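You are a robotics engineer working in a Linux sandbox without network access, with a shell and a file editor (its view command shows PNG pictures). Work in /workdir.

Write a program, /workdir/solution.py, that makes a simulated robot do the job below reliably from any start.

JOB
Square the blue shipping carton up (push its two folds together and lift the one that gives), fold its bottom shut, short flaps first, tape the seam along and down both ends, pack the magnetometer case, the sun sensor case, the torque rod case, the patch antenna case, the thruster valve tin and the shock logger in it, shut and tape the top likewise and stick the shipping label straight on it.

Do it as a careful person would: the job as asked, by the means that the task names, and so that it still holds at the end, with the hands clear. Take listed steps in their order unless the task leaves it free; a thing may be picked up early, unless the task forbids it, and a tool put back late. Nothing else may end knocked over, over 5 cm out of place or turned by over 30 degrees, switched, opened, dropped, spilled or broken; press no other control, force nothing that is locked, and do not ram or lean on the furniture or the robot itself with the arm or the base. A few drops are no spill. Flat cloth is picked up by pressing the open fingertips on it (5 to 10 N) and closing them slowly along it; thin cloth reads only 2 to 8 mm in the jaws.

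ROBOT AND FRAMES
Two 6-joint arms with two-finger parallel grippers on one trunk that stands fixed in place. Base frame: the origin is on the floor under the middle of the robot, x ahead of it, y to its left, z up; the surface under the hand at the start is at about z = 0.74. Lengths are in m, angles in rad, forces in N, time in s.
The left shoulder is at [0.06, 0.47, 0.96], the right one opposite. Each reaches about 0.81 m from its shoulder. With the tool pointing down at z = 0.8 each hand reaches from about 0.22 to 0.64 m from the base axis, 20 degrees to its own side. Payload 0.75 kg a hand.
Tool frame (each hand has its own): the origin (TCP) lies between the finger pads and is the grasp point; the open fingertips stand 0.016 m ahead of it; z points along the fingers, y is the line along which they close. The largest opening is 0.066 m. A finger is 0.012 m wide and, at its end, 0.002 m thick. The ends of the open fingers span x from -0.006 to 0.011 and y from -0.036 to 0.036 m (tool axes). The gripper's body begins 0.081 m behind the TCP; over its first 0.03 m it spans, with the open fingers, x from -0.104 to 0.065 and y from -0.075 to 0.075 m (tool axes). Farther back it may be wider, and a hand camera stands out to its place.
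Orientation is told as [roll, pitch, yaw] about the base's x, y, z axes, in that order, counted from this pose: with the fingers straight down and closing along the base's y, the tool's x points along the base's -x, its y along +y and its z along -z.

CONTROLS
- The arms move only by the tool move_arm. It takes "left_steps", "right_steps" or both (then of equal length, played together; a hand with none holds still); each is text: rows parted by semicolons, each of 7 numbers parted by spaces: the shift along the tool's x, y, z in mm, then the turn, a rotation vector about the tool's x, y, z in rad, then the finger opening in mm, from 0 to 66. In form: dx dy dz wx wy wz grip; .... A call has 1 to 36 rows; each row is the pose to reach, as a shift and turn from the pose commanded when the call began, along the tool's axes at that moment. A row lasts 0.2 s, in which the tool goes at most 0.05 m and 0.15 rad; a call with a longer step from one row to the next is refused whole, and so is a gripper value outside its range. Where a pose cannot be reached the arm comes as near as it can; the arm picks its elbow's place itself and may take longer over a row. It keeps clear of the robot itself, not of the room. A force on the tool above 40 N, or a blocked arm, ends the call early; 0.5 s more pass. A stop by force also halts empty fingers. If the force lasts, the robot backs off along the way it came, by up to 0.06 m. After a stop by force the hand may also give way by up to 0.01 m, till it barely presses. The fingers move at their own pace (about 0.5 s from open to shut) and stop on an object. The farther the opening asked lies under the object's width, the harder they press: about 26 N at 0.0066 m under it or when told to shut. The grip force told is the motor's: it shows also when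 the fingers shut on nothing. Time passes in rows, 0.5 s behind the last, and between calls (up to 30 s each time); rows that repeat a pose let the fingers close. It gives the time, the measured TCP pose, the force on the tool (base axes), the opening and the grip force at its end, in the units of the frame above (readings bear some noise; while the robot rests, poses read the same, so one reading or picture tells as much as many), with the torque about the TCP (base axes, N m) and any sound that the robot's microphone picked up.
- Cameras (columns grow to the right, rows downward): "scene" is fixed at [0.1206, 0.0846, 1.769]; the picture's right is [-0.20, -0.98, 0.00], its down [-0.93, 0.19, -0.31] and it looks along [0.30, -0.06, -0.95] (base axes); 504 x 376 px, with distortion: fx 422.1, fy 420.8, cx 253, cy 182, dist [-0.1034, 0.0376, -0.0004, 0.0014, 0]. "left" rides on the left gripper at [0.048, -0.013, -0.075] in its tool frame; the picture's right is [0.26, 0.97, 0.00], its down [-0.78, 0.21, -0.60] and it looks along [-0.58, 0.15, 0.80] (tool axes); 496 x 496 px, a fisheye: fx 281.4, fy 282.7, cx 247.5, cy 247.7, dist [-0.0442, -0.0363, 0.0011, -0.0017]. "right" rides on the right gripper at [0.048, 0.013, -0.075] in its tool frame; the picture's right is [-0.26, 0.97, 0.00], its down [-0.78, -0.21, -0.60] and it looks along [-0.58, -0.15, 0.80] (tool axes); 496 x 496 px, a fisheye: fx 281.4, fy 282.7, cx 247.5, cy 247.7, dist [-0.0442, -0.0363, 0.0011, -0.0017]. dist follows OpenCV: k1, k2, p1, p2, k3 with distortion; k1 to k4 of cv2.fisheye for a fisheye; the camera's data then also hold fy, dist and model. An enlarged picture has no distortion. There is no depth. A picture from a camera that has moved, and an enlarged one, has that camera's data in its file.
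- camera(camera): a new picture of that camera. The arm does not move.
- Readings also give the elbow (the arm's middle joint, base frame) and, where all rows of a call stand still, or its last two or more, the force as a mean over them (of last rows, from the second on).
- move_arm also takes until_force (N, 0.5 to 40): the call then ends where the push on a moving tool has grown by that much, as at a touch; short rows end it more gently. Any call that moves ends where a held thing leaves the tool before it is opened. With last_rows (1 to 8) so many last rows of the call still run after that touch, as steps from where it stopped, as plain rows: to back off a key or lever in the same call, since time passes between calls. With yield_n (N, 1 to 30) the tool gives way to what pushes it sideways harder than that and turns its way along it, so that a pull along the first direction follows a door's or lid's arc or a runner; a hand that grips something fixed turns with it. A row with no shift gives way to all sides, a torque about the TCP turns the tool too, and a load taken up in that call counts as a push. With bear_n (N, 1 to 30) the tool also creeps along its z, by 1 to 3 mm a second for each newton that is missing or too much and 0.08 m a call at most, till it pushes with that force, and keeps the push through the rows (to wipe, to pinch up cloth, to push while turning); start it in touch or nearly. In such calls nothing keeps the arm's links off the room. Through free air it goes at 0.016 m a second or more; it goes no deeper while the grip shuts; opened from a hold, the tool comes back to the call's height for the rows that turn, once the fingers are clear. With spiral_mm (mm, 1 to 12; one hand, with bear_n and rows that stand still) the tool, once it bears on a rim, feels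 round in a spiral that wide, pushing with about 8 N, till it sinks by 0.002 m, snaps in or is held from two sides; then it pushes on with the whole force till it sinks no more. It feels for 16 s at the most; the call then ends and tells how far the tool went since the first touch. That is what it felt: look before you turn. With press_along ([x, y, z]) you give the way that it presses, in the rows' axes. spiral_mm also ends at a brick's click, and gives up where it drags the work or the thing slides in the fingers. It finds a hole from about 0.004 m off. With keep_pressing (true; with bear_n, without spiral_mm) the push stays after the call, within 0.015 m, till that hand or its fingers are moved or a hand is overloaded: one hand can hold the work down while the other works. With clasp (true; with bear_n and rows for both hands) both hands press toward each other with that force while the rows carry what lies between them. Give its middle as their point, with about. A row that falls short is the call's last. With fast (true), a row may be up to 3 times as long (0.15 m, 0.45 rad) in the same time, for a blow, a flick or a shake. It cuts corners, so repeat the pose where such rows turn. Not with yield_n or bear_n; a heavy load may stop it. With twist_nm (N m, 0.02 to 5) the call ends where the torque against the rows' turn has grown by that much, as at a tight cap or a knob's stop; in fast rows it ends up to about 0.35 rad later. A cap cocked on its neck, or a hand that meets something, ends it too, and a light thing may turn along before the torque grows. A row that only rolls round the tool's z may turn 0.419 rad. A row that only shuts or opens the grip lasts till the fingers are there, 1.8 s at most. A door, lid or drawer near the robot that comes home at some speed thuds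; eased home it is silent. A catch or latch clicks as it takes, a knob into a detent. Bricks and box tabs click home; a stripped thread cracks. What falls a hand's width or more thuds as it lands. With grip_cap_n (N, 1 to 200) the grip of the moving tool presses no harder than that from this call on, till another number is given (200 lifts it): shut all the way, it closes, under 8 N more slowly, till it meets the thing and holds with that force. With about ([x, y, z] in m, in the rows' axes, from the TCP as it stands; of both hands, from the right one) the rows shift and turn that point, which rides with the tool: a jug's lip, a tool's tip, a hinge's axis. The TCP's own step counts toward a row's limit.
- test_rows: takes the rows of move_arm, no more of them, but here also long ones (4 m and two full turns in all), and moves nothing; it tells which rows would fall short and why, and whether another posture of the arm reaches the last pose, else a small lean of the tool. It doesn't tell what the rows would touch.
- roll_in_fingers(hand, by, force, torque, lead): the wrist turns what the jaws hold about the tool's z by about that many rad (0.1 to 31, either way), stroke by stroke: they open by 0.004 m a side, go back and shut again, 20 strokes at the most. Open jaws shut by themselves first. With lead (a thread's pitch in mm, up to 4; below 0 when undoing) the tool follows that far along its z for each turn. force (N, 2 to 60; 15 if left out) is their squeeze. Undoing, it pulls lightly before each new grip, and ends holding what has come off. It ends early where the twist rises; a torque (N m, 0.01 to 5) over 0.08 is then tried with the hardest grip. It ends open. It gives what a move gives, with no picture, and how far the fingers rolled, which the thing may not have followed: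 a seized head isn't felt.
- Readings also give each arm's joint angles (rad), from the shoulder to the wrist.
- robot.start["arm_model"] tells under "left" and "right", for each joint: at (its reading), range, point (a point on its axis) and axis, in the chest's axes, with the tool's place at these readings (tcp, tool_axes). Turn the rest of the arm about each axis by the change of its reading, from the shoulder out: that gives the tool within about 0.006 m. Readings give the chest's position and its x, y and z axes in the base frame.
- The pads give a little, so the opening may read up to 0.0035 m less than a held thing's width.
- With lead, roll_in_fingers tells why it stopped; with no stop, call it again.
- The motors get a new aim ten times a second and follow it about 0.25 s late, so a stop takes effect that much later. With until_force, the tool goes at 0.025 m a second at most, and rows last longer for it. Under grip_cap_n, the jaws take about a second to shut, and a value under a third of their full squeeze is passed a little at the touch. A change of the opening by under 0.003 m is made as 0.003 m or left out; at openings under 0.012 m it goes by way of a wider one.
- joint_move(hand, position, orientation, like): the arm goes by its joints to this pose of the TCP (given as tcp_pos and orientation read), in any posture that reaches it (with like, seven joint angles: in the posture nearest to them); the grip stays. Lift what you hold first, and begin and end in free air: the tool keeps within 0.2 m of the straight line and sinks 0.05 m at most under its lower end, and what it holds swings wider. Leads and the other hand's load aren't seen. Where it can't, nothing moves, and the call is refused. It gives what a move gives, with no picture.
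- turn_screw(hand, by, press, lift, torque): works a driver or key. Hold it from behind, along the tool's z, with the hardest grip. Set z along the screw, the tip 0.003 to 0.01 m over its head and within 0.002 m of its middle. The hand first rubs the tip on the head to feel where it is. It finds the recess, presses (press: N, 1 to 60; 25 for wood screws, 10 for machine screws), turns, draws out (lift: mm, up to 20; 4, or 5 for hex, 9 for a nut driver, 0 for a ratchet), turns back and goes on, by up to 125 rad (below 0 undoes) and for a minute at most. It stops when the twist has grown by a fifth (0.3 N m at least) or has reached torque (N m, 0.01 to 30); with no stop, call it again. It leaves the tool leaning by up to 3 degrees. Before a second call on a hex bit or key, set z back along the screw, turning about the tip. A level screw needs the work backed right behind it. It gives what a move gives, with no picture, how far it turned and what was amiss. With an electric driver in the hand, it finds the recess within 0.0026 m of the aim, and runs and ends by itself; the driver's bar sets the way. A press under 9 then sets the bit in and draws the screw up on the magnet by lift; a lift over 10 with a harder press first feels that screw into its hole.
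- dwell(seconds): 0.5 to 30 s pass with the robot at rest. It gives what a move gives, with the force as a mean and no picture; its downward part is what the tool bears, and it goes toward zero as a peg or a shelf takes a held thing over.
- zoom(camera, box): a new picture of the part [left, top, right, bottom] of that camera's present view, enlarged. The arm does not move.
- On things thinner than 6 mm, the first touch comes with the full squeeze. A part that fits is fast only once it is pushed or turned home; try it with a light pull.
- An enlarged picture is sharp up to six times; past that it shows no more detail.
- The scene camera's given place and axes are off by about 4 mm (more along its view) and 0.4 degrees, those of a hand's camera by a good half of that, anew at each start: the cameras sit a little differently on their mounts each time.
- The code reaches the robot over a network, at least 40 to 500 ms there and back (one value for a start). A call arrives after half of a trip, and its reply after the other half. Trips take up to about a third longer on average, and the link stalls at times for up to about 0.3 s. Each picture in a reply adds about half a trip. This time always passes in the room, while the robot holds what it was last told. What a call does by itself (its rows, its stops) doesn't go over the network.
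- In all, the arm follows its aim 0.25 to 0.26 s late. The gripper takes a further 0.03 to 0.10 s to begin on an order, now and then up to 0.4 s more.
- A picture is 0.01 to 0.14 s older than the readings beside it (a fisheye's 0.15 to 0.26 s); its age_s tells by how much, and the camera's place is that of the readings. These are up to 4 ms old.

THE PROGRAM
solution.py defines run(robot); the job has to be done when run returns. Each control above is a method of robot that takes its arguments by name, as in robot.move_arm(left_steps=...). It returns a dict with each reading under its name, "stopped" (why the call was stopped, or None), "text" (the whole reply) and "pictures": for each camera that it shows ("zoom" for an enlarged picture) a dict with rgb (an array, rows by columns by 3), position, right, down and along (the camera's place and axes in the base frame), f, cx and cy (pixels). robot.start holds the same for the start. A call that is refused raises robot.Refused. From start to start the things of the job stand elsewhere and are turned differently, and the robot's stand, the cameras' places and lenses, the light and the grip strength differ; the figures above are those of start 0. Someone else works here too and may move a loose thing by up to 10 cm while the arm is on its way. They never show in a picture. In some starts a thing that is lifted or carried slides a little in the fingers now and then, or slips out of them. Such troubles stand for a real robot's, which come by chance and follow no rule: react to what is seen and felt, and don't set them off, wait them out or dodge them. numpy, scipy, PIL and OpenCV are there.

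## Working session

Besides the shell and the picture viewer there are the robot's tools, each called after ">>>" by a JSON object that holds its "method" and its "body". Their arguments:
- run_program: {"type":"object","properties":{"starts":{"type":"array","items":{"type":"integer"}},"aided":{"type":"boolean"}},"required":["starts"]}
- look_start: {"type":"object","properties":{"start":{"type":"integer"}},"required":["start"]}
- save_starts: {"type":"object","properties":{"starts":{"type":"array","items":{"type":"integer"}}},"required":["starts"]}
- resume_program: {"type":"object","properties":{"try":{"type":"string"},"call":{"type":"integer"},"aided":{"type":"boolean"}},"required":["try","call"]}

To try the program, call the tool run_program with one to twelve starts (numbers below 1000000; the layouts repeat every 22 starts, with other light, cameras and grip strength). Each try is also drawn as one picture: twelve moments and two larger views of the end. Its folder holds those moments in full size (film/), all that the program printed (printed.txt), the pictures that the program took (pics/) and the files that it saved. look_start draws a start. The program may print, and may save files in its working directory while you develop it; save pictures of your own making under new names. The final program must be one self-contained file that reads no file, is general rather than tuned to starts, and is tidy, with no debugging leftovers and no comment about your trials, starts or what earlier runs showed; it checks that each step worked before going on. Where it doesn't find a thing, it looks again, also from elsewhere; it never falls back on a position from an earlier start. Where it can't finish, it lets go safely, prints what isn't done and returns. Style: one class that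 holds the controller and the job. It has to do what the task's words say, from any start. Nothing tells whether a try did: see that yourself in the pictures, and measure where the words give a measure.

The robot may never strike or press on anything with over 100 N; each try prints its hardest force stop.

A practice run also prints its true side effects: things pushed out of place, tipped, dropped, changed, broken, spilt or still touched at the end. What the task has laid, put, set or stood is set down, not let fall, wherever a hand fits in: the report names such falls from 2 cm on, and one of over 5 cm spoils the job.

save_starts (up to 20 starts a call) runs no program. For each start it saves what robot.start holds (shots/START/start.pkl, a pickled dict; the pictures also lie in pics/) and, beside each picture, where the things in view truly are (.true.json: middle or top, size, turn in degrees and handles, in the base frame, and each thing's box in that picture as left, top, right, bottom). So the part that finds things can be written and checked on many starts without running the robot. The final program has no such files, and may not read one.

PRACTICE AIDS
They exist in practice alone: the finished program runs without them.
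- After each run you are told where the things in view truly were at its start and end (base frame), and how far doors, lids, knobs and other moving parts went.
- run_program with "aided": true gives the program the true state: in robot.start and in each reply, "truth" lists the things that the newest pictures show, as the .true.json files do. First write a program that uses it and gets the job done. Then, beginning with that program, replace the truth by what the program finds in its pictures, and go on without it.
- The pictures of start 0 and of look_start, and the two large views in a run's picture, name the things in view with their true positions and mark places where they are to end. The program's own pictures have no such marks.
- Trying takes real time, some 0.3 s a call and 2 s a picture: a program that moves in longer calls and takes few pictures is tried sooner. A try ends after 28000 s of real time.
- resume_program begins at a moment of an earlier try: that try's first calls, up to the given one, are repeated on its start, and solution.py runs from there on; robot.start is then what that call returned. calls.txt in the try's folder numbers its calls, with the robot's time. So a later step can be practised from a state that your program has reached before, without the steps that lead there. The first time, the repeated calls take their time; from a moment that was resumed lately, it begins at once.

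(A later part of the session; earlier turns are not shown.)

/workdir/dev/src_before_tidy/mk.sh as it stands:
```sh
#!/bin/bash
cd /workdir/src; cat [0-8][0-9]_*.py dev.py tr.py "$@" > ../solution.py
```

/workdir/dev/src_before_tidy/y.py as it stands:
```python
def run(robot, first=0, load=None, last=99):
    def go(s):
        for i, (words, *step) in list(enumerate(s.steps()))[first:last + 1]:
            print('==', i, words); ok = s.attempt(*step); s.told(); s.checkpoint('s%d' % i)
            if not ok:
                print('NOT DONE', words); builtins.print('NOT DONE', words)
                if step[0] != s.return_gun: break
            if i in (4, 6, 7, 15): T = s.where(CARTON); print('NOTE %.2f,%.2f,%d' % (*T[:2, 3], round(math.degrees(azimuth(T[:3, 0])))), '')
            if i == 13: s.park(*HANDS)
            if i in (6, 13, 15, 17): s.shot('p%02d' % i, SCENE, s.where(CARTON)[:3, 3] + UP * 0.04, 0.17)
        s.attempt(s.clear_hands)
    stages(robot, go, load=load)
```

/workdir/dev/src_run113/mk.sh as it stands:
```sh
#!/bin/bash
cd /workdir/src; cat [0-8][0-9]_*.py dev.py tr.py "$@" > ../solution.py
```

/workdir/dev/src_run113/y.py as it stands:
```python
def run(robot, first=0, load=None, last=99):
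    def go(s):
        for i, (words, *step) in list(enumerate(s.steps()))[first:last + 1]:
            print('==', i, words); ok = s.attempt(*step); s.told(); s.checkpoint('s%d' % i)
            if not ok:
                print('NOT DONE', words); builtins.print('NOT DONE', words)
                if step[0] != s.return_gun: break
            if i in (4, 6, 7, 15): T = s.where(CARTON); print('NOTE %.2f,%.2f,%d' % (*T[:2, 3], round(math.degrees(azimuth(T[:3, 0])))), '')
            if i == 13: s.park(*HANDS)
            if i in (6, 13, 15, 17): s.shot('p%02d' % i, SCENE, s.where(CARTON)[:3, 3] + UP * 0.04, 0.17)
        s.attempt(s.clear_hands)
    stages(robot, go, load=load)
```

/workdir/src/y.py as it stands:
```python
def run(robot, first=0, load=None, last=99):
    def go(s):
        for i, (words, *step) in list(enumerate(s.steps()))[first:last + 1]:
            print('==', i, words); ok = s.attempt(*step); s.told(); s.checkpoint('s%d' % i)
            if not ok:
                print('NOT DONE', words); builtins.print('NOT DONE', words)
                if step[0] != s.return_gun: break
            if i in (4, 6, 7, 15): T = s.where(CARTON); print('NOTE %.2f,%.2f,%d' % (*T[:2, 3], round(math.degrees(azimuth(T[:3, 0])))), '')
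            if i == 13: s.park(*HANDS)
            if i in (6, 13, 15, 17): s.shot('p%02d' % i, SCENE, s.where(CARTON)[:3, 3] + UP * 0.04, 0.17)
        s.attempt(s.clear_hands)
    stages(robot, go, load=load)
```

```bash
cd /workdir; for r in $(ls -d runs/124_start*); do echo $r; grep -v "easiest\|why" $r/log.txt | cut -c1-190 | tail -42; done
```

```text
runs/124_start110
from /workdir/runs/113_start110/s15.pkl
== go
== 16 stick the label on
  [539] fit carton scene 0.88 [ 0.339 -0.104  0.792] 148.1 [89. 90. 90. 90. 89.] 
  [543] fit shipping right 0.98 [ 0.653 -0.361  0.815] -1.8  [-0.1  0.4 -0.7  1.3  1.5  1.9]
[544] t=1351 mv | l [0.149 0.609 1.042] e[-2 -2 -1] F[0 1 1] g40.0 | r [ 0.587 -0.358  0.816] e[1 1 1] F[-6  0  2] g23.8
[545] t=1352 mv | l [0.149 0.609 1.042] e[-2 -2 -1] F[0 0 0] g40.0 | r [ 0.609 -0.36   0.812] e[1 0 0] F[-5 -1  3] g23.8
[547] t=1360 mv | l [0.149 0.609 1.042] e[-2 -3 -1] F[0 0 0] g40.0 | r [ 0.565 -0.358  0.883] e[-1  0 -2] F[ 5  2 -3] g0.0/33
[548] t=1365 mv | l [0.149 0.609 1.042] e[-2 -3 -1] F[0 0 0] g40.0 | r [ 0.496 -0.355  0.955] e[0 0 0] F[6 2 0] g0.0/33
  LIKE 550 shipping label scene 0.00
  [551] fit shipping scene 0.55 [ 0.301 -0.142  0.909] 152.1  
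  [552] fit shipping scene 0.56 [ 0.301 -0.142  0.909] 152.1  
LINE 3.174290403552198 [0.012 0.012 0.065] [-0.599  0.02   0.801]
[553] t=1376 mv | l [0.149 0.608 1.043] e[-2 -3  0] F[ 1 -1  0] g40.0 | r [ 0.344 -0.14   0.936] e[1 1 1] F[-3 -1  0] g0.0/34
  [554] fit shipping scene 0.64 [ 0.308 -0.13   0.91 ] 148.9  
LINE -0.3156407651441488 [ 0.012 -0.001  0.065] [-0.601  0.027  0.799]
[555] t=1380 mv | l [0.149 0.608 1.043] e[-2 -3  0] F[0 0 0] g40.0 | r [ 0.361 -0.151  0.858] e[1 2 2] F[-5 -2  2] g0.0/33
[557] t=1389 mv | l [ 0.285 -0.118  0.853] e[ 0 -1  0] F[ 1 -2  2] g0.0/26 | r [ 0.362 -0.151  0.857] e[2 2 1] F[-4 -2  3] g0.0/33
[558] t=1391 mv | l [ 0.285 -0.119  0.847] e[ 4 -9 24] F[-2  6 19] g0.0/26 | r [ 0.362 -0.151  0.857] e[3 2 1] F[-4 -2  3] g0.0/33
[559] t=1393 mv | l [ 0.286 -0.118  0.87 ] e[ 0 -1  1] F[-1  2 -3] g0.0/26 | r [ 0.362 -0.15   0.857] e[3 2 1] F[-4 -2  4] g0.0/33
[560] t=1395 mv | l [ 0.315 -0.135  0.852] e[ 1  0 -1] F[-1  1  2] g0.0/25 | r [ 0.362 -0.15   0.857] e[3 2 1] F[-4 -3  4] g0.0/33
[561] t=1397 mv | l [ 0.315 -0.136  0.847] e[ 6 -8 26] F[ 2 -1 18] g0.0/26 | r [ 0.362 -0.151  0.857] e[3 2 1] F[-3 -2  3] g0.0/33
[562] t=1399 mv | l [ 0.314 -0.134  0.869] e[ 1  1 -1] F[ 0  0 -3] g0.0/26 | r [ 0.362 -0.15   0.857] e[3 2 1] F[-3 -2  4] g0.0/33
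[564] t=1404 mv | l [ 0.315 -0.135  0.873] e[2 0 4] F[ 0 -1 -2] g0.0/26 | r [ 0.389 -0.173  0.885] e[-1  1  1] F[ 6  3 -2] g12.1
[565] t=1406 mv | l [ 0.352 -0.157  0.854] e[2 0 1] F[ 2 -2  3] g0.0/26 | r [ 0.388 -0.173  0.885] e[-1  1  1] F[ 4  2 -2] g12.1
[566] t=1408 mv | l [ 0.352 -0.157  0.847] e[ 6 -6 28] F[-6 12 16] g0.0/26 | r [ 0.388 -0.173  0.886] e[-1  1  1] F[ 3  2 -2] g12.1
[567] t=1410 mv | l [ 0.353 -0.158  0.87 ] e[3 0 1] F[-1  0 -3] g0.0/25 | r [ 0.389 -0.173  0.886] e[-1  1  2] F[ 3  1 -2] g12.1
[568] t=1412 mv | l [ 0.319 -0.138  0.924] e[ 1  0 -1] F[  5 -10   0] g0.0/26 | r [ 0.389 -0.173  0.887] e[-1  1  2] F[ 3  1 -2] g12.1
 truth None 
checkpoint s16 call 570
== 17 see that the label is straight
  [571] fit carton scene 0.87 [ 0.34  -0.103  0.792] 148.0 [89. 90. 90. 89. 89.] 
  [572] fit shipping scene 1.00 [ 0.32  -0.137  0.845] 148.1  
 truth None 
checkpoint s17 call 572
 truth None 
[574] t=1427 end | l [0.151 0.61  1.04 ] e[ 1 -1 -3] F[2 1 0] g14.9 | r [ 0.149 -0.61   1.039] e[-1  1 -4] F[ 1 -2  3] g12.1
```

```bash
cd /workdir/src; ./mk.sh y.py; cat ../dev/sum.sh; python3 -c "import ast;ast.parse(open('/workdir/solution.py').read())"; rm -rf ../dev/src_run125; mkdir ../dev/src_run125; cp [0-8]*.py ../dev/src_run125/
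```

```text
#!/bin/bash
# sum.sh RUN: mishaps, stops and thuds of each start
for d in /workdir/runs/$1_start*; do echo "--- $(basename $d) $(tail -1 $d/log.txt | cut -c1-22) $(grep -c . $d/calls.txt)"; awk '/^== [0-9]/{st=$2} /Mishap|STOP|SHORT|thud|NOT DONE|Error/{sub(/\| l .*/,""); print "  " st ": " substr($0,1,170)}' $d/log.txt; done
```

>>> {"method": "run_program", "body": {"starts": [120,121,122,123,124,125,126,127,128,129,130,131]}}

```text
start 120: the program ran to its end; ended at 844 s after 333 calls; force stops 0; side effects: none; picture: runs/125_start120/film.png
truly, at the start (base frame, m): blue shipping carton middle [0.355, -0.074, 0.742], turned -84.0 degrees; magnetometer case middle [0.652, -0.114, 0.754], turned -83.0 degrees; blue shipping carton inside top [0.311, -0.079, 0.828], turned -84.0 degrees; sun sensor case middle [0.372, 0.159, 0.753], turned -116.0 degrees; torque rod case middle [0.545, 0.074, 0.754], turned -58.0 degrees; patch antenna case middle [0.473, 0.323, 0.751], turned 87.0 degrees; thruster valve tin middle [0.65, 0.142, 0.756], turned 45.0 degrees; shock logger middle [0.539, 0.188, 0.75], turned -88.0 degrees; shipping label middle [0.681, -0.489, 0.815], turned -106.0 degrees; blue shipping carton back wall middle [0.374, -0.243, 0.752], turned to 178.0 degrees (shut 90.0, open 0.0); blue shipping carton back bottom flap middle [0.28, -0.253, 0.752], turned to 0.0 degrees (shut 90.0, open 0.0); blue shipping carton front bottom flap middle [0.262, -0.084, 0.742], turned to 0.0 degrees (shut 90.0, open 0.0); blue shipping carton left wall middle [0.352, -0.039, 0.749], turned to 2.0 degrees (shut 90.0, open 0.0); blue shipping carton left bottom flap middle [0.262, -0.049, 0.749], turned to 0.0 degrees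 (shut 90.0, open 0.0); blue shipping carton back top flap middle [0.467, -0.233, 0.752], turned to 0.0 degrees (shut 90.0, open 0.0); blue shipping carton front top flap middle [0.449, -0.064, 0.742], turned to 0.0 degrees (shut 90.0, open 0.0)
truly, at the end (base frame, m): blue shipping carton middle [0.441, -0.007, 0.792], turned -90.0 degrees; magnetometer case middle [0.684, -0.057, 0.754], turned -87.0 degrees; blue shipping carton inside top [0.354, -0.007, 0.748], turned -90.0 degrees; sun sensor case middle [0.366, 0.244, 0.753], turned 144.0 degrees; torque rod case middle [0.587, 0.393, 0.754], turned -3.0 degrees; patch antenna case middle [0.473, 0.323, 0.751], turned 87.0 degrees; thruster valve tin middle [0.65, 0.142, 0.756], turned 45.0 degrees; shock logger middle [0.539, 0.188, 0.75], turned -88.0 degrees; shipping label middle [0.681, -0.489, 0.815], turned -106.0 degrees; red tape gun middle [0.437, -0.487, 0.769], turned 15.0 degrees
truly, parts that move: blue shipping carton back wall turns from 90 (shut) to 0 (open) degrees: 178 at the start, 45 to 178 on the way, 88.1 at the end; blue shipping carton back bottom flap turns from 90 (shut) to 0 (open) degrees: 0 at the start, 0 to 90.3 on the way, 90 at the end; blue shipping carton front bottom flap turns from 90 (shut) to 0 (open) degrees: 0 at the start, 0 to 90.3 on the way, 90.1 at the end; blue shipping carton left wall turns from 90 (shut) to 0 (open) degrees: 2 at the start, 2 to 92.1 on the way, 91.9 at the end; blue shipping carton left bottom flap turns from 90 (shut) to 0 (open) degrees: 0 at the start, 0 to 147.6 on the way, 89.8 at the end; blue shipping carton back top flap turns from 90 (shut) to 0 (open) degrees: 0 at the start, -0.6 to 1.8 on the way, 1.4 at the end; blue shipping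 carton front top flap turns from 90 (shut) to 0 (open) degrees: 0 at the start, 0 to 2.7 on the way, 0.2 at the end; blue shipping carton left top flap turns from 90 (shut) to 0 (open) degrees: 0 at the start, 0 to 0 on the way, 0 at the end
NOT DONE pack the magnetometer case

start 121: the program ran to its end; ended at 1529 s after 587 calls; force stops 0; side effects: none; picture: runs/125_start121/film.png
truly, at the start (base frame, m): blue shipping carton middle [0.359, 0.024, 0.742], turned -90.0 degrees; magnetometer case middle [0.535, 0.258, 0.754], turned 8.0 degrees; blue shipping carton inside top [0.315, 0.024, 0.828], turned -90.0 degrees; sun sensor case middle [0.304, 0.269, 0.753], turned 49.0 degrees; torque rod case middle [0.592, 0.075, 0.754], turned -15.0 degrees; patch antenna case middle [0.317, 0.369, 0.751], turned -156.0 degrees; thruster valve tin middle [0.58, 0.157, 0.756], turned 120.0 degrees; shock logger middle [0.413, 0.256, 0.75], turned 60.0 degrees; shipping label middle [0.75, -0.351, 0.815], turned -60.0 degrees; blue shipping carton back bottom flap middle [0.265, -0.146, 0.752], turned to 0.0 degrees (shut 90.0, open 0.0); blue shipping carton front bottom flap middle [0.265, 0.024, 0.742], turned to 0.0 degrees (shut 90.0, open 0.0); blue shipping carton back wall middle [0.359, -0.146, 0.752], turned to 178.0 degrees (shut 90.0, open 0.0); blue shipping carton left bottom flap middle [0.269, 0.059, 0.749], turned to 0.0 degrees (shut 90.0, open 0.0); blue shipping carton left wall middle [0.359, 0.059, 0.749], turned to 2.0 degrees (shut 90.0, open 0.0); blue shipping carton left top flap middle [0.449, 0.058, 0.749], turned to 0.0 degrees (shut 90.0, open 0.0); blue shipping carton back top flap middle [0.453,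 -0.147, 0.752], turned to 0.0 degrees (shut 90.0, open 0.0)
truly, at the end (base frame, m): blue shipping carton middle [0.396, -0.031, 0.792], turned -32.0 degrees; magnetometer case middle [0.43, -0.112, 0.761], turned 145.0 degrees; blue shipping carton inside top [0.351, -0.105, 0.748], turned -32.0 degrees; sun sensor case middle [0.363, -0.065, 0.758], turned -32.0 degrees; torque rod case middle [0.385, -0.165, 0.761], turned -27.0 degrees; patch antenna case middle [0.298, -0.024, 0.758], turned -117.0 degrees; thruster valve tin middle [0.306, -0.12, 0.762], turned 175.0 degrees; shock logger middle [0.26, -0.085, 0.757], turned -31.0 degrees; shipping label middle [0.326, -0.136, 0.845], turned 59.0 degrees
truly, parts that move: blue shipping carton back bottom flap turns from 90 (shut) to 0 (open) degrees: 0 at the start, 0 to 90.3 on the way, 90 at the end; blue shipping carton front bottom flap turns from 90 (shut) to 0 (open) degrees: 0 at the start, 0 to 90.3 on the way, 90 at the end; blue shipping carton back wall turns from 90 (shut) to 0 (open) degrees: 178 at the start, 45 to 178 on the way, 89 at the end; blue shipping carton left bottom flap turns from 90 (shut) to 0 (open) degrees: 0 at the start, 0 to 150.2 on the way, 89.7 at the end; blue shipping carton left wall turns from 90 (shut) to 0 (open) degrees: 2 at the start, 2 to 92.1 on the way, 91 at the end; blue shipping carton left top flap turns from 90 (shut) to 0 (open) degrees: 0 at the start, 0 to 143.6 on the way, 89.9 at the end; blue shipping carton back top flap turns from 90 (shut) to 0 (open) degrees: 0 at the start, -1.4 to 90.3 on the way, 90 at the end; blue shipping carton front top flap turns from 90 (shut) to 0 (open) degrees: 0 at the start, 0 to 90.3 on the way, 90.2 at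 the end

start 122: the program ran to its end; ended at 1578 s after 645 calls; force stops 0; side effects: none; picture: runs/125_start122/film.png
truly, at the start (base frame, m): blue shipping carton middle [0.42, 0.055, 0.742], turned -90.0 degrees; magnetometer case middle [0.663, 0.275, 0.754], turned -92.0 degrees; blue shipping carton inside top [0.375, 0.055, 0.828], turned -90.0 degrees; sun sensor case middle [0.514, 0.262, 0.753], turned -75.0 degrees; torque rod case middle [0.603, 0.081, 0.754], turned 78.0 degrees; patch antenna case middle [0.407, 0.405, 0.751], turned 53.0 degrees; thruster valve tin middle [0.539, 0.415, 0.756], turned -114.0 degrees; shock logger middle [0.29, 0.425, 0.75], turned 98.0 degrees; shipping label middle [0.685, -0.35, 0.815], turned -90.0 degrees; blue shipping carton back bottom flap middle [0.326, -0.115, 0.752], turned to 0.0 degrees (shut 90.0, open 0.0); blue shipping carton front bottom flap middle [0.326, 0.055, 0.742], turned to 0.0 degrees (shut 90.0, open 0.0); blue shipping carton left bottom flap middle [0.33, 0.09, 0.749], turned to 0.0 degrees (shut 90.0, open 0.0); blue shipping carton back wall middle [0.42, -0.115, 0.752], turned to 178.0 degrees (shut 90.0, open 0.0); blue shipping carton left wall middle [0.42, 0.09, 0.749], turned to 2.0 degrees (shut 90.0, open 0.0); blue shipping carton back top flap middle [0.514, -0.115, 0.752], turned to 0.0 degrees (shut 90.0, open 0.0); blue shipping carton front top flap middle [0.514, 0.055, 0.742], turned to 0.0 degrees (shut 90.0, open 0.0)
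truly, at the end (base frame, m): blue shipping carton middle [0.393, -0.023, 0.792], turned -28.0 degrees; magnetometer case middle [0.431, -0.104, 0.761], turned -33.0 degrees; blue shipping carton inside top [0.352, -0.099, 0.748], turned -28.0 degrees; sun sensor case middle [0.38, -0.044, 0.756], turned 151.0 degrees; torque rod case middle [0.393, -0.151, 0.761], turned 154.0 degrees; patch antenna case middle [0.298, -0.022, 0.758], turned 67.0 degrees; thruster valve tin middle [0.323, -0.123, 0.761], turned 166.0 degrees; shock logger middle [0.261, -0.085, 0.757], turned -34.0 degrees; shipping label middle [0.327, -0.134, 0.845], turned 62.0 degrees
truly, parts that move: blue shipping carton back bottom flap turns from 90 (shut) to 0 (open) degrees: 0 at the start, -0.9 to 90.3 on the way, 90 at the end; blue shipping carton front bottom flap turns from 90 (shut) to 0 (open) degrees: 0 at the start, 0 to 90.3 on the way, 90 at the end; blue shipping carton left bottom flap turns from 90 (shut) to 0 (open) degrees: 0 at the start, 0 to 150.2 on the way, 89.8 at the end; blue shipping carton back wall turns from 90 (shut) to 0 (open) degrees: 178 at the start, 45 to 178 on the way, 89.3 at the end; blue shipping carton left wall turns from 90 (shut) to 0 (open) degrees: 2 at the start, 2 to 92.1 on the way, 90.7 at the end; blue shipping carton back top flap turns from 90 (shut) to 0 (open) degrees: 0 at the start, -0.7 to 90.3 on the way, 90 at the end; blue shipping carton front top flap turns from 90 (shut) to 0 (open) degrees: 0 at the start, -3.1 to 90.3 on the way, 90 at the end; blue shipping carton left top flap turns from 90 (shut) to 0 (open) degrees: 0 at the start, 0 to 143.6 on the way, 89.8 at the end

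start 123: the program ran to its end; ended at 1621 s after 647 calls; force stops 0; side effects: none; picture: runs/125_start123/film.png
truly, at the start (base frame, m): magnetometer case middle [0.44, 0.094, 0.754], turned -1.0 degrees; blue shipping carton inside top [0.375, -0.145, 0.828], turned -90.0 degrees; sun sensor case middle [0.282, 0.02, 0.753], turned 94.0 degrees; torque rod case middle [0.677, -0.176, 0.754], turned 80.0 degrees; patch antenna case middle [0.598, -0.082, 0.751], turned 155.0 degrees; thruster valve tin middle [0.552, 0.23, 0.756], turned 157.0 degrees; shock logger middle [0.469, 0.225, 0.75], turned 51.0 degrees; shipping label middle [0.685, -0.55, 0.815], turned -90.0 degrees; blue shipping carton back wall middle [0.42, -0.315, 0.752], turned to 178.0 degrees (shut 90.0, open 0.0); blue shipping carton back bottom flap middle [0.326, -0.315, 0.752], turned to 0.0 degrees (shut 90.0, open 0.0); blue shipping carton back top flap middle [0.514, -0.315, 0.752], turned to 0.0 degrees (shut 90.0, open 0.0); blue shipping carton front bottom flap middle [0.326, -0.145, 0.742], turned to 0.0 degrees (shut 90.0, open 0.0); blue shipping carton left wall middle [0.42, -0.11, 0.749], turned to 2.0 degrees (shut 90.0, open 0.0); blue shipping carton front top flap middle [0.514, -0.145, 0.742], turned to 0.0 degrees (shut 90.0, open 0.0); blue shipping carton left bottom flap middle [0.33, -0.11, 0.749], turned to 0.0 degrees (shut 90.0, open 0.0); blue shipping carton left top flap middle [0.51, -0.11, 0.749], turned to 0.0 degrees (shut 90.0, open 0.0)
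truly, at the end (base frame, m): blue shipping carton middle [0.393, -0.026, 0.792], turned -31.0 degrees; magnetometer case middle [0.429, -0.106, 0.761], turned 144.0 degrees; blue shipping carton inside top [0.348, -0.1, 0.748], turned -31.0 degrees; sun sensor case middle [0.367, -0.06, 0.758], turned -32.0 degrees; patch antenna case middle [0.298, -0.015, 0.758], turned -120.0 degrees; thruster valve tin middle [0.322, -0.119, 0.759], turned 8.0 degrees; shock logger middle [0.269, -0.08, 0.757], turned -30.0 degrees; shipping label middle [0.324, -0.132, 0.845], turned 59.0 degrees; red tape gun middle [0.43, -0.57, 0.769], turned 6.0 degrees
truly, parts that move: blue shipping carton back wall turns from 90 (shut) to 0 (open) degrees: 178 at the start, 45 to 178 on the way, 89.3 at the end; blue shipping carton back bottom flap turns from 90 (shut) to 0 (open) degrees: 0 at the start, -0.3 to 90.3 on the way, 90 at the end; blue shipping carton back top flap turns from 90 (shut) to 0 (open) degrees: 0 at the start, -1.6 to 90.3 on the way, 89.9 at the end; blue shipping carton front bottom flap turns from 90 (shut) to 0 (open) degrees: 0 at the start, -0.6 to 90.3 on the way, 90 at the end; blue shipping carton left wall turns from 90 (shut) to 0 (open) degrees: 2 at the start, 2 to 92.1 on the way, 90.7 at the end; blue shipping carton front top flap turns from 90 (shut) to 0 (open) degrees: 0 at the start, -1.5 to 90.2 on the way, 90.1 at the end; blue shipping carton left bottom flap turns from 90 (shut) to 0 (open) degrees: 0 at the start, 0 to 148.4 on the way, 89.7 at the end; blue shipping carton left top flap turns from 90 (shut) to 0 (open) degrees: 0 at the start, 0 to 143.6 on the way, 89.8 at the end

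start 124: the program ran to its end; ended at 1524 s after 588 calls; force stops 0; side effects: none; picture: runs/125_start124/film.png
truly, at the start (base frame, m): blue shipping carton middle [0.348, 0.043, 0.742], turned -75.0 degrees; magnetometer case middle [0.558, 0.055, 0.754], turned -70.0 degrees; blue shipping carton inside top [0.305, 0.031, 0.828], turned -75.0 degrees; sun sensor case middle [0.383, 0.255, 0.753], turned -149.0 degrees; torque rod case middle [0.477, 0.344, 0.754], turned 107.0 degrees; patch antenna case middle [0.612, 0.171, 0.751], turned -87.0 degrees; thruster valve tin middle [0.632, 0.355, 0.756], turned 150.0 degrees; shock logger middle [0.368, 0.363, 0.75], turned -15.0 degrees; shipping label middle [0.734, -0.352, 0.815], turned -64.0 degrees; blue shipping carton back wall middle [0.391, -0.121, 0.752], turned to 178.0 degrees (shut 90.0, open 0.0); blue shipping carton back bottom flap middle [0.301, -0.145, 0.752], turned to 0.0 degrees (shut 90.0, open 0.0); blue shipping carton back top flap middle [0.482, -0.097, 0.752], turned to 0.0 degrees (shut 90.0, open 0.0); blue shipping carton front bottom flap middle [0.257, 0.019, 0.742], turned to 0.0 degrees (shut 90.0, open 0.0); blue shipping carton left wall middle [0.339, 0.077, 0.749], turned to 2.0 degrees (shut 90.0, open 0.0); blue shipping carton left bottom flap middle [0.252, 0.054, 0.749], turned to 0.0 degrees (shut 90.0, open 0.0); blue shipping carton front top flap middle [0.438, 0.067, 0.742], turned to 0.0 degrees (shut 90.0, open 0.0)
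truly, at the end (base frame, m): blue shipping carton middle [0.397, -0.033, 0.792], turned -32.0 degrees; magnetometer case middle [0.432, -0.113, 0.761], turned -30.0 degrees; sun sensor case middle [0.365, -0.068, 0.758], turned 146.0 degrees; torque rod case middle [0.384, -0.167, 0.761], turned 149.0 degrees; thruster valve tin middle [0.315, -0.126, 0.761], turned 20.0 degrees; shock logger middle [0.261, -0.086, 0.757], turned -38.0 degrees; shipping label middle [0.325, -0.139, 0.845], turned 58.0 degrees
truly, parts that move: blue shipping carton back wall turns from 90 (shut) to 0 (open) degrees: 178 at the start, 45 to 178 on the way, 89 at the end; blue shipping carton back bottom flap turns from 90 (shut) to 0 (open) degrees: 0 at the start, -0.1 to 90.3 on the way, 90 at the end; blue shipping carton back top flap turns from 90 (shut) to 0 (open) degrees: 0 at the start, -2.2 to 90.3 on the way, 90 at the end; blue shipping carton front bottom flap turns from 90 (shut) to 0 (open) degrees: 0 at the start, 0 to 90.3 on the way, 90 at the end; blue shipping carton left wall turns from 90 (shut) to 0 (open) degrees: 2 at the start, 2 to 110.5 on the way, 91 at the end; blue shipping carton left bottom flap turns from 90 (shut) to 0 (open) degrees: 0 at the start, 0 to 149.7 on the way, 89.7 at the end; blue shipping carton front top flap turns from 90 (shut) to 0 (open) degrees: 0 at the start, 0 to 90.3 on the way, 90 at the end; blue shipping carton left top flap turns from 90 (shut) to 0 (open) degrees: 0 at the start, 0 to 143.6 on the way, 89.8 at the end

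start 125: the program ran to its end; ended at 1657 s after 574 calls; force stops 1, the hardest at 47 N; side effects: none; picture: runs/125_start125/film.png
truly, at the start (base frame, m): blue shipping carton middle [0.405, 0.02, 0.742], turned -92.0 degrees; magnetometer case middle [0.405, 0.212, 0.754], turned -92.0 degrees; blue shipping carton inside top [0.36, 0.021, 0.828], turned -92.0 degrees; sun sensor case middle [0.32, 0.285, 0.753], turned -23.0 degrees; torque rod case middle [0.588, 0.131, 0.754], turned -102.0 degrees; patch antenna case middle [0.434, 0.302, 0.751], turned -161.0 degrees; thruster valve tin middle [0.58, 0.308, 0.756], turned -88.0 degrees; shock logger middle [0.387, 0.394, 0.75], turned 103.0 degrees; shipping label middle [0.674, -0.364, 0.815], turned -60.0 degrees; blue shipping carton back bottom flap middle [0.306, -0.147, 0.752], turned to 0.0 degrees (shut 90.0, open 0.0); blue shipping carton back wall middle [0.4, -0.15, 0.752], turned to 178.0 degrees (shut 90.0, open 0.0); blue shipping carton front bottom flap middle [0.311, 0.023, 0.742], turned to 0.0 degrees (shut 90.0, open 0.0); blue shipping carton left bottom flap middle [0.316, 0.058, 0.749], turned to 0.0 degrees (shut 90.0, open 0.0); blue shipping carton left wall middle [0.406, 0.055, 0.749], turned to 2.0 degrees (shut 90.0, open 0.0); blue shipping carton back top flap middle [0.493, -0.153, 0.752], turned to 0.0 degrees (shut 90.0, open 0.0); blue shipping carton front top flap middle [0.499, 0.017, 0.742], turned to 0.0 degrees (shut 90.0, open 0.0)
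truly, at the end (base frame, m): blue shipping carton middle [0.393, -0.024, 0.792], turned -31.0 degrees; magnetometer case middle [0.428, -0.105, 0.761], turned -31.0 degrees; blue shipping carton inside top [0.349, -0.099, 0.748], turned -31.0 degrees; sun sensor case middle [0.371, -0.06, 0.756], turned 148.0 degrees; patch antenna case middle [0.297, -0.021, 0.758], turned -115.0 degrees; thruster valve tin middle [0.318, -0.126, 0.759], turned -20.0 degrees; shock logger middle [0.258, -0.083, 0.757], turned -28.0 degrees; shipping label middle [0.326, -0.13, 0.845], turned 60.0 degrees
truly, parts that move: blue shipping carton back bottom flap turns from 90 (shut) to 0 (open) degrees: 0 at the start, 0 to 90.3 on the way, 90 at the end; blue shipping carton back wall turns from 90 (shut) to 0 (open) degrees: 178 at the start, 45 to 178 on the way, 89.3 at the end; blue shipping carton front bottom flap turns from 90 (shut) to 0 (open) degrees: 0 at the start, -0.4 to 90.3 on the way, 90 at the end; blue shipping carton left bottom flap turns from 90 (shut) to 0 (open) degrees: 0 at the start, 0 to 150.4 on the way, 89.8 at the end; blue shipping carton left wall turns from 90 (shut) to 0 (open) degrees: 2 at the start, 2 to 92.1 on the way, 90.7 at the end; blue shipping carton back top flap turns from 90 (shut) to 0 (open) degrees: 0 at the start, -0.1 to 90.3 on the way, 90 at the end; blue shipping carton front top flap turns from 90 (shut) to 0 (open) degrees: 0 at the start, 0 to 90.3 on the way, 90.1 at the end; blue shipping carton left top flap turns from 90 (shut) to 0 (open) degrees: 0 at the start, 0 to 143.6 on the way, 89.9 at the end

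start 126: the program ran to its end; ended at 1548 s after 586 calls; force stops 0; side effects: none; picture: runs/125_start126/film.png
truly, at the start (base frame, m): blue shipping carton middle [0.419, -0.099, 0.742], turned -82.0 degrees; magnetometer case middle [0.435, 0.313, 0.754], turned -99.0 degrees; blue shipping carton inside top [0.375, -0.105, 0.828], turned -82.0 degrees; sun sensor case middle [0.38, 0.136, 0.753], turned -87.0 degrees; torque rod case middle [0.483, 0.124, 0.754], turned 68.0 degrees; patch antenna case middle [0.617, -0.072, 0.751], turned 44.0 degrees; thruster valve tin middle [0.297, 0.206, 0.756], turned -136.0 degrees; shock logger middle [0.641, 0.111, 0.75], turned 110.0 degrees; shipping label middle [0.647, -0.507, 0.815], turned -89.0 degrees; blue shipping carton left bottom flap middle [0.325, -0.076, 0.749], turned to 0.0 degrees (shut 90.0, open 0.0); blue shipping carton front bottom flap middle [0.326, -0.111, 0.742], turned to 0.0 degrees (shut 90.0, open 0.0); blue shipping carton left wall middle [0.414, -0.064, 0.749], turned to 2.0 degrees (shut 90.0, open 0.0); blue shipping carton back bottom flap middle [0.348, -0.28, 0.752], turned to 0.0 degrees (shut 90.0, open 0.0); blue shipping carton back wall middle [0.441, -0.267, 0.752], turned to 178.0 degrees (shut 90.0, open 0.0); blue shipping carton left top flap middle [0.503, -0.052, 0.749], turned to 0.0 degrees (shut 90.0, open 0.0); blue shipping carton front top flap middle [0.512, -0.087, 0.742], turned to 0.0 degrees (shut 90.0, open 0.0)
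truly, at the end (base frame, m): blue shipping carton middle [0.392, -0.028, 0.792], turned -31.0 degrees; magnetometer case middle [0.432, -0.111, 0.761], turned -35.0 degrees; blue shipping carton inside top [0.347, -0.102, 0.748], turned -31.0 degrees; sun sensor case middle [0.363, -0.064, 0.758], turned 149.0 degrees; torque rod case middle [0.386, -0.165, 0.761], turned 154.0 degrees; thruster valve tin middle [0.318, -0.133, 0.759], turned 72.0 degrees; shock logger middle [0.266, -0.09, 0.757], turned -26.0 degrees; shipping label middle [0.326, -0.136, 0.845], turned 59.0 degrees; red tape gun middle [0.419, -0.592, 0.769], turned 8.0 degrees
truly, parts that move: blue shipping carton left bottom flap turns from 90 (shut) to 0 (open) degrees: 0 at the start, 0 to 150.4 on the way, 89.7 at the end; blue shipping carton front bottom flap turns from 90 (shut) to 0 (open) degrees: 0 at the start, 0 to 90.3 on the way, 90 at the end; blue shipping carton left wall turns from 90 (shut) to 0 (open) degrees: 2 at the start, 2 to 92.1 on the way, 90.8 at the end; blue shipping carton back bottom flap turns from 90 (shut) to 0 (open) degrees: 0 at the start, 0 to 90.4 on the way, 90 at the end; blue shipping carton back wall turns from 90 (shut) to 0 (open) degrees: 178 at the start, 45 to 178 on the way, 89.2 at the end; blue shipping carton left top flap turns from 90 (shut) to 0 (open) degrees: 0 at the start, 0 to 143.6 on the way, 89.9 at the end; blue shipping carton front top flap turns from 90 (shut) to 0 (open) degrees: 0 at the start, 0 to 90.3 on the way, 90.2 at the end; blue shipping carton back top flap turns from 90 (shut) to 0 (open) degrees: 0 at the start, -0.7 to 90.3 on the way, 90 at the end

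start 127: the program ran to its end; ended at 1507 s after 612 calls; force stops 0; side effects: none; picture: runs/125_start127/film.png
truly, at the start (base frame, m): blue shipping carton middle [0.501, -0.066, 0.742], turned -78.0 degrees; magnetometer case middle [0.482, 0.399, 0.754], turned 148.0 degrees; blue shipping carton inside top [0.457, -0.075, 0.828], turned -78.0 degrees; sun sensor case middle [0.303, 0.098, 0.753], turned -88.0 degrees; torque rod case middle [0.502, 0.192, 0.754], turned 58.0 degrees; patch antenna case middle [0.373, 0.236, 0.751], turned 124.0 degrees; thruster valve tin middle [0.568, 0.302, 0.756], turned -62.0 degrees; shock logger middle [0.382, 0.395, 0.75], turned -60.0 degrees; shipping label middle [0.682, -0.435, 0.815], turned -72.0 degrees; blue shipping carton left bottom flap middle [0.406, -0.051, 0.749], turned to 0.0 degrees (shut 90.0, open 0.0); blue shipping carton front bottom flap middle [0.409, -0.086, 0.742], turned to 0.0 degrees (shut 90.0, open 0.0); blue shipping carton back bottom flap middle [0.444, -0.252, 0.752], turned to 0.0 degrees (shut 90.0, open 0.0); blue shipping carton left wall middle [0.494, -0.032, 0.749], turned to 2.0 degrees (shut 90.0, open 0.0); blue shipping carton back wall middle [0.536, -0.232, 0.752], turned to 178.0 degrees (shut 90.0, open 0.0); blue shipping carton left top flap middle [0.582, -0.013, 0.749], turned to 0.0 degrees (shut 90.0, open 0.0); blue shipping carton front top flap middle [0.593, -0.047, 0.742], turned to 0.0 degrees (shut 90.0, open 0.0)
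truly, at the end (base frame, m): blue shipping carton middle [0.396, -0.028, 0.792], turned -34.0 degrees; magnetometer case middle [0.429, -0.107, 0.761], turned 144.0 degrees; blue shipping carton inside top [0.348, -0.101, 0.748], turned -34.0 degrees; sun sensor case middle [0.366, -0.064, 0.758], turned 147.0 degrees; torque rod case middle [0.386, -0.162, 0.761], turned 152.0 degrees; patch antenna case middle [0.304, -0.024, 0.758], turned -25.0 degrees; thruster valve tin middle [0.316, -0.123, 0.761], turned 174.0 degrees; shock logger middle [0.266, -0.083, 0.757], turned 142.0 degrees; shipping label middle [0.327, -0.133, 0.846], turned 57.0 degrees; red tape gun middle [0.447, -0.493, 0.769], turned 35.0 degrees
truly, parts that move: blue shipping carton left bottom flap turns from 90 (shut) to 0 (open) degrees: 0 at the start, 0 to 150.2 on the way, 89.7 at the end; blue shipping carton front bottom flap turns from 90 (shut) to 0 (open) degrees: 0 at the start, -0.4 to 90.3 on the way, 90 at the end; blue shipping carton back bottom flap turns from 90 (shut) to 0 (open) degrees: 0 at the start, -0.8 to 90.3 on the way, 90 at the end; blue shipping carton left wall turns from 90 (shut) to 0 (open) degrees: 2 at the start, 2 to 92.1 on the way, 90.7 at the end; blue shipping carton back wall turns from 90 (shut) to 0 (open) degrees: 178 at the start, 45 to 178 on the way, 89.3 at the end; blue shipping carton left top flap turns from 90 (shut) to 0 (open) degrees: 0 at the start, 0 to 143.6 on the way, 89.8 at the end; blue shipping carton front top flap turns from 90 (shut) to 0 (open) degrees: 0 at the start, 0 to 90.3 on the way, 90.1 at the end; blue shipping carton back top flap turns from 90 (shut) to 0 (open) degrees: 0 at the start, -1.9 to 90.3 on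 the way, 90 at the end

start 128: the program ran to its end; ended at 1493 s after 584 calls; force stops 0; side effects: none; picture: runs/125_start128/film.png
truly, at the start (base frame, m): blue shipping carton middle [0.393, -0.013, 0.742], turned -91.0 degrees; magnetometer case middle [0.471, 0.161, 0.754], turned -173.0 degrees; blue shipping carton inside top [0.349, -0.012, 0.828], turned -91.0 degrees; sun sensor case middle [0.506, 0.271, 0.753], turned 82.0 degrees; torque rod case middle [0.605, 0.142, 0.754], turned 38.0 degrees; patch antenna case middle [0.33, 0.392, 0.751], turned -32.0 degrees; thruster valve tin middle [0.616, 0.33, 0.756], turned -165.0 degrees; shock logger middle [0.383, 0.208, 0.75], turned -49.0 degrees; shipping label middle [0.769, -0.404, 0.815], turned -67.0 degrees; blue shipping carton back wall middle [0.389, -0.183, 0.752], turned to 178.0 degrees (shut 90.0, open 0.0); blue shipping carton back bottom flap middle [0.295, -0.18, 0.752], turned to 0.0 degrees (shut 90.0, open 0.0); blue shipping carton front bottom flap middle [0.299, -0.011, 0.742], turned to 0.0 degrees (shut 90.0, open 0.0); blue shipping carton left bottom flap middle [0.304, 0.024, 0.749], turned to 0.0 degrees (shut 90.0, open 0.0); blue shipping carton left wall middle [0.394, 0.022, 0.749], turned to 2.0 degrees (shut 90.0, open 0.0); blue shipping carton back top flap middle [0.483, -0.185, 0.752], turned to 0.0 degrees (shut 90.0, open 0.0); blue shipping carton front top flap middle [0.487, -0.015, 0.742], turned to 0.0 degrees (shut 90.0, open 0.0)
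truly, at the end (base frame, m): blue shipping carton middle [0.402, -0.032, 0.792], turned -32.0 degrees; magnetometer case middle [0.44, -0.114, 0.761], turned -35.0 degrees; blue shipping carton inside top [0.356, -0.106, 0.748], turned -32.0 degrees; sun sensor case middle [0.373, -0.068, 0.758], turned -32.0 degrees; torque rod case middle [0.39, -0.163, 0.761], turned -25.0 degrees; patch antenna case middle [0.306, -0.026, 0.758], turned -117.0 degrees; thruster valve tin middle [0.322, -0.126, 0.761], turned 71.0 degrees; shock logger middle [0.271, -0.09, 0.757], turned 150.0 degrees; shipping label middle [0.331, -0.139, 0.845], turned 60.0 degrees
truly, parts that move: blue shipping carton back wall turns from 90 (shut) to 0 (open) degrees: 178 at the start, 45 to 178 on the way, 89.2 at the end; blue shipping carton back bottom flap turns from 90 (shut) to 0 (open) degrees: 0 at the start, 0 to 90.4 on the way, 90 at the end; blue shipping carton front bottom flap turns from 90 (shut) to 0 (open) degrees: 0 at the start, -0.6 to 90.3 on the way, 90 at the end; blue shipping carton left bottom flap turns from 90 (shut) to 0 (open) degrees: 0 at the start, 0 to 151 on the way, 89.7 at the end; blue shipping carton left wall turns from 90 (shut) to 0 (open) degrees: 2 at the start, 2 to 92.1 on the way, 90.8 at the end; blue shipping carton back top flap turns from 90 (shut) to 0 (open) degrees: 0 at the start, -1.4 to 90.3 on the way, 90 at the end; blue shipping carton front top flap turns from 90 (shut) to 0 (open) degrees: 0 at the start, -0.1 to 90.3 on the way, 90.2 at the end; blue shipping carton left top flap turns from 90 (shut) to 0 (open) degrees: 0 at the start, 0 to 143.6 on the way, 89.9 at the end

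start 129: the program ran to its end; ended at 1464 s after 557 calls; force stops 0; side effects: none; picture: runs/125_start129/film.png
truly, at the start (base frame, m): blue shipping carton middle [0.42, 0.055, 0.742], turned -90.0 degrees; magnetometer case middle [0.599, 0.328, 0.754], turned -18.0 degrees; blue shipping carton inside top [0.375, 0.055, 0.828], turned -90.0 degrees; sun sensor case middle [0.32, 0.26, 0.753], turned -2.0 degrees; torque rod case middle [0.616, 0.216, 0.754], turned -130.0 degrees; patch antenna case middle [0.436, 0.402, 0.751], turned 171.0 degrees; thruster valve tin middle [0.58, 0.42, 0.756], turned 146.0 degrees; shock logger middle [0.416, 0.295, 0.75], turned 76.0 degrees; shipping label middle [0.685, -0.35, 0.815], turned -90.0 degrees; blue shipping carton back bottom flap middle [0.326, -0.115, 0.752], turned to 0.0 degrees (shut 90.0, open 0.0); blue shipping carton front bottom flap middle [0.326, 0.055, 0.742], turned to 0.0 degrees (shut 90.0, open 0.0); blue shipping carton left bottom flap middle [0.33, 0.09, 0.749], turned to 0.0 degrees (shut 90.0, open 0.0); blue shipping carton back wall middle [0.42, -0.115, 0.752], turned to 178.0 degrees (shut 90.0, open 0.0); blue shipping carton left wall middle [0.42, 0.09, 0.749], turned to 2.0 degrees (shut 90.0, open 0.0); blue shipping carton back top flap middle [0.514, -0.115, 0.752], turned to 0.0 degrees (shut 90.0, open 0.0); blue shipping carton front top flap middle [0.514, 0.055, 0.742], turned to 0.0 degrees (shut 90.0, open 0.0)
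truly, at the end (base frame, m): blue shipping carton middle [0.397, -0.029, 0.792], turned -31.0 degrees; magnetometer case middle [0.436, -0.112, 0.761], turned 147.0 degrees; sun sensor case middle [0.364, -0.064, 0.758], turned -31.0 degrees; patch antenna case middle [0.303, -0.026, 0.758], turned 65.0 degrees; thruster valve tin middle [0.321, -0.129, 0.759], turned -154.0 degrees; shock logger middle [0.267, -0.09, 0.757], turned -29.0 degrees; shipping label middle [0.331, -0.136, 0.845], turned 59.0 degrees
truly, parts that move: blue shipping carton back bottom flap turns from 90 (shut) to 0 (open) degrees: 0 at the start, 0 to 90.3 on the way, 90 at the end; blue shipping carton front bottom flap turns from 90 (shut) to 0 (open) degrees: 0 at the start, 0 to 90.3 on the way, 90 at the end; blue shipping carton left bottom flap turns from 90 (shut) to 0 (open) degrees: 0 at the start, 0 to 148.6 on the way, 89.8 at the end; blue shipping carton back wall turns from 90 (shut) to 0 (open) degrees: 178 at the start, 45 to 178 on the way, 89.2 at the end; blue shipping carton left wall turns from 90 (shut) to 0 (open) degrees: 2 at the start, 2 to 92.1 on the way, 90.8 at the end; blue shipping carton back top flap turns from 90 (shut) to 0 (open) degrees: 0 at the start, -1.1 to 90.3 on the way, 90 at the end; blue shipping carton front top flap turns from 90 (shut) to 0 (open) degrees: 0 at the start, -0.1 to 90.3 on the way, 90.2 at the end; blue shipping carton left top flap turns from 90 (shut) to 0 (open) degrees: 0 at the start, 0 to 143.6 on the way, 89.9 at the end

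start 130: the program ran to its end; ended at 1540 s after 619 calls; force stops 0; side effects: none; picture: runs/125_start130/film.png
truly, at the start (base frame, m): blue shipping carton middle [0.289, 0.018, 0.742], turned -76.0 degrees; magnetometer case middle [0.463, 0.297, 0.754], turned -53.0 degrees; blue shipping carton inside top [0.245, 0.007, 0.828], turned -76.0 degrees; sun sensor case middle [0.333, 0.276, 0.753], turned -154.0 degrees; torque rod case middle [0.591, 0.309, 0.754], turned 17.0 degrees; patch antenna case middle [0.527, 0.197, 0.751], turned -44.0 degrees; thruster valve tin middle [0.522, 0.037, 0.756], turned -171.0 degrees; shock logger middle [0.399, 0.415, 0.75], turned -13.0 degrees; shipping label middle [0.677, -0.355, 0.815], turned -88.0 degrees; blue shipping carton back wall middle [0.33, -0.147, 0.752], turned to 178.0 degrees (shut 90.0, open 0.0); blue shipping carton back bottom flap middle [0.239, -0.169, 0.752], turned to 0.0 degrees (shut 90.0, open 0.0); blue shipping carton left wall middle [0.28, 0.052, 0.749], turned to 2.0 degrees (shut 90.0, open 0.0); blue shipping carton front bottom flap middle [0.198, -0.004, 0.742], turned to 0.0 degrees (shut 90.0, open 0.0); blue shipping carton left top flap middle [0.367, 0.074, 0.749], turned to 0.0 degrees (shut 90.0, open 0.0); blue shipping carton left bottom flap middle [0.193, 0.031, 0.749], turned to 0.0 degrees (shut 90.0, open 0.0); blue shipping carton back top flap middle [0.421, -0.124, 0.752], turned to 0.0 degrees (shut 90.0, open 0.0)
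truly, at the end (base frame, m): blue shipping carton middle [0.39, -0.02, 0.792], turned -24.0 degrees; magnetometer case middle [0.436, -0.092, 0.761], turned -28.0 degrees; blue shipping carton inside top [0.355, -0.099, 0.748], turned -24.0 degrees; sun sensor case middle [0.363, -0.057, 0.758], turned 155.0 degrees; torque rod case middle [0.397, -0.152, 0.761], turned -18.0 degrees; patch antenna case middle [0.298, -0.027, 0.758], turned 158.0 degrees; thruster valve tin middle [0.327, -0.127, 0.759], turned -99.0 degrees; shock logger middle [0.269, -0.095, 0.757], turned -22.0 degrees; shipping label middle [0.338, -0.136, 0.845], turned 67.0 degrees
truly, parts that move: blue shipping carton back wall turns from 90 (shut) to 0 (open) degrees: 178 at the start, 45 to 178 on the way, 89.2 at the end; blue shipping carton back bottom flap turns from 90 (shut) to 0 (open) degrees: 0 at the start, -0.6 to 90.3 on the way, 90 at the end; blue shipping carton left wall turns from 90 (shut) to 0 (open) degrees: 2 at the start, 2 to 92.1 on the way, 90.8 at the end; blue shipping carton front bottom flap turns from 90 (shut) to 0 (open) degrees: 0 at the start, 0 to 90.3 on the way, 90 at the end; blue shipping carton left top flap turns from 90 (shut) to 0 (open) degrees: 0 at the start, 0 to 143.6 on the way, 89.8 at the end; blue shipping carton left bottom flap turns from 90 (shut) to 0 (open) degrees: 0 at the start, 0 to 149 on the way, 89.7 at the end; blue shipping carton back top flap turns from 90 (shut) to 0 (open) degrees: 0 at the start, -1.7 to 90.3 on the way, 90 at the end; blue shipping carton front top flap turns from 90 (shut) to 0 (open) degrees: 0 at the start, -0.3 to 90.2 on the way, 90.1 at the end

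start 131: the program ran to its end; ended at 1632 s after 658 calls; force stops 0; side effects: none; picture: runs/125_start131/film.png
truly, at the start (base frame, m): magnetometer case middle [0.417, 0.339, 0.754], turned -151.0 degrees; blue shipping carton inside top [0.406, -0.053, 0.828], turned -106.0 degrees; sun sensor case middle [0.548, 0.326, 0.753], turned 133.0 degrees; torque rod case middle [0.59, 0.104, 0.754], turned -58.0 degrees; patch antenna case middle [0.491, 0.129, 0.751], turned 123.0 degrees; thruster valve tin middle [0.309, 0.13, 0.756], turned 179.0 degrees; shock logger middle [0.399, 0.216, 0.75], turned 135.0 degrees; shipping label middle [0.776, -0.412, 0.815], turned -110.0 degrees; blue shipping carton back wall middle [0.401, -0.229, 0.752], turned to 178.0 degrees (shut 90.0, open 0.0); blue shipping carton back bottom flap middle [0.311, -0.202, 0.752], turned to 0.0 degrees (shut 90.0, open 0.0); blue shipping carton front bottom flap middle [0.359, -0.039, 0.742], turned to 0.0 degrees (shut 90.0, open 0.0); blue shipping carton left wall middle [0.459, -0.032, 0.749], turned to 2.0 degrees (shut 90.0, open 0.0); blue shipping carton back top flap middle [0.491, -0.255, 0.752], turned to 0.0 degrees (shut 90.0, open 0.0); blue shipping carton left bottom flap middle [0.373, -0.007, 0.749], turned to 0.0 degrees (shut 90.0, open 0.0); blue shipping carton front top flap middle [0.539, -0.092, 0.742], turned to 0.0 degrees (shut 90.0, open 0.0); blue shipping carton left top flap middle [0.545, -0.057, 0.749], turned to 0.0 degrees (shut 90.0, open 0.0)
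truly, at the end (base frame, m): blue shipping carton middle [0.396, -0.025, 0.792], turned -28.0 degrees; magnetometer case middle [0.438, -0.106, 0.761], turned -32.0 degrees; blue shipping carton inside top [0.356, -0.101, 0.748], turned -28.0 degrees; sun sensor case middle [0.37, -0.065, 0.758], turned -27.0 degrees; torque rod case middle [0.393, -0.159, 0.761], turned -23.0 degrees; patch antenna case middle [0.304, -0.031, 0.758], turned -22.0 degrees; thruster valve tin middle [0.325, -0.13, 0.759], turned -125.0 degrees; shock logger middle [0.27, -0.095, 0.757], turned -26.0 degrees; shipping label middle [0.334, -0.133, 0.845], turned 62.0 degrees; red tape gun middle [0.423, -0.503, 0.769], turned -24.0 degrees
truly, parts that move: blue shipping carton back wall turns from 90 (shut) to 0 (open) degrees: 178 at the start, 45 to 178 on the way, 89.2 at the end; blue shipping carton back bottom flap turns from 90 (shut) to 0 (open) degrees: 0 at the start, -0.2 to 90.3 on the way, 90 at the end; blue shipping carton front bottom flap turns from 90 (shut) to 0 (open) degrees: 0 at the start, -0.3 to 90.3 on the way, 90 at the end; blue shipping carton left wall turns from 90 (shut) to 0 (open) degrees: 2 at the start, 2 to 92.1 on the way, 90.8 at the end; blue shipping carton back top flap turns from 90 (shut) to 0 (open) degrees: 0 at the start, -1.6 to 90.3 on the way, 90 at the end; blue shipping carton left bottom flap turns from 90 (shut) to 0 (open) degrees: 0 at the start, 0 to 149.3 on the way, 89.7 at the end; blue shipping carton front top flap turns from 90 (shut) to 0 (open) degrees: 0 at the start, -0.2 to 90.3 on the way, 90.2 at the end; blue shipping carton left top flap turns from 90 (shut) to 0 (open) degrees: 0 at the start, 0 to 143.6 on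 the way, 89.9 at the end
```

```bash
cd /workdir; dev/sum.sh 125; grep -h "LINE\|SPAN" runs/125_*/log.txt | cut -c1-60 | awk '{printf "%s %.3f | ", $1, $2}'
```

```text
--- 125_start120 [333] t=836 end | l [0 333
  8: Mishap: there is no room to take the magnetometer case.
  8: Mishap: there is no room to take the magnetometer case.
  8: Mishap: there is no room to take the magnetometer case.
  8: Mishap: there is no room to take the magnetometer case.
  8: NOT DONE pack the magnetometer case
--- 125_start121 [587] t=1529 end | l [ 587
  7: [255] t=656 STOP stopped in row 2 (left hand): the held thing left the tool; the commanded pose is now the measured o 
--- 125_start122 [645] t=1578 end | l [ 645
  9: Mishap: something is in the way of the sun sensor case.
  11: Mishap: something is in the way of the patch antenna case.
  12:       <442 thud>
  12: [442] t=1068 STOP stopped in row 9 (left hand): the held thing left the tool; the commanded pose is now the measured o 
  12: Mishap: the thruster valve tin slipped out of the left hand.
--- 125_start123 [647] t=1621 end | l [ 647
  10: Mishap: the torque rod case isn't between the fingers.
  11: SHORT 428 ["right hand out of reach, approached as far as the arm can: row 26 (row 26: the arm can't take that pose from this posture; short by 0.014 m and 0.052 rad)"]
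--- 125_start124 [588] t=1524 end | l [ 588
--- 125_start125 [574] t=1657 end | l [ 574
  9: [322] t=965 STOP stopped in row 3 (left hand): the force on the tool passed its limit at 47 N (the readings are from  
  9: Mishap: the fingers don't get round the sun sensor case.
--- 125_start126 [586] t=1548 end | l [ 586
--- 125_start127 [612] t=1507 end | l [ 612
  2: Mishap: the sun sensor case isn't between the fingers.
--- 125_start128 [584] t=1493 end | l [ 584
  9: Mishap: the sun sensor case isn't between the fingers.
--- 125_start129 [557] t=1463 end | l [ 557
--- 125_start130 [619] t=1540 end | l [ 619
  10:       <373 thud>
  10: [373] t=939 STOP stopped in row 8 (left hand): the held thing left the tool; the commanded pose is now the measured o 
  10: Mishap: the torque rod case slipped out of the left hand.
--- 125_start131 [658] t=1632 end | l [ 658
  2: Mishap: the thruster valve tin isn't between the fingers.
SPAN 0.009 | SPAN 0.009 | LINE 1.226 | SPAN 0.007 | LINE 0.004 | SPAN 0.008 | LINE 0.299 | SPAN 0.008 | LINE 0.487 | SPAN 0.008 | LINE 0.844 | SPAN 0.009 | LINE 0.364 | SPAN 0.008 | LINE 0.235 | SPAN 0.008 | LINE 1.209 | SPAN 0.008 | LINE 0.368 | SPAN 0.008 | LINE 0.510 | SPAN 0.008 | LINE -0.340 | 
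```

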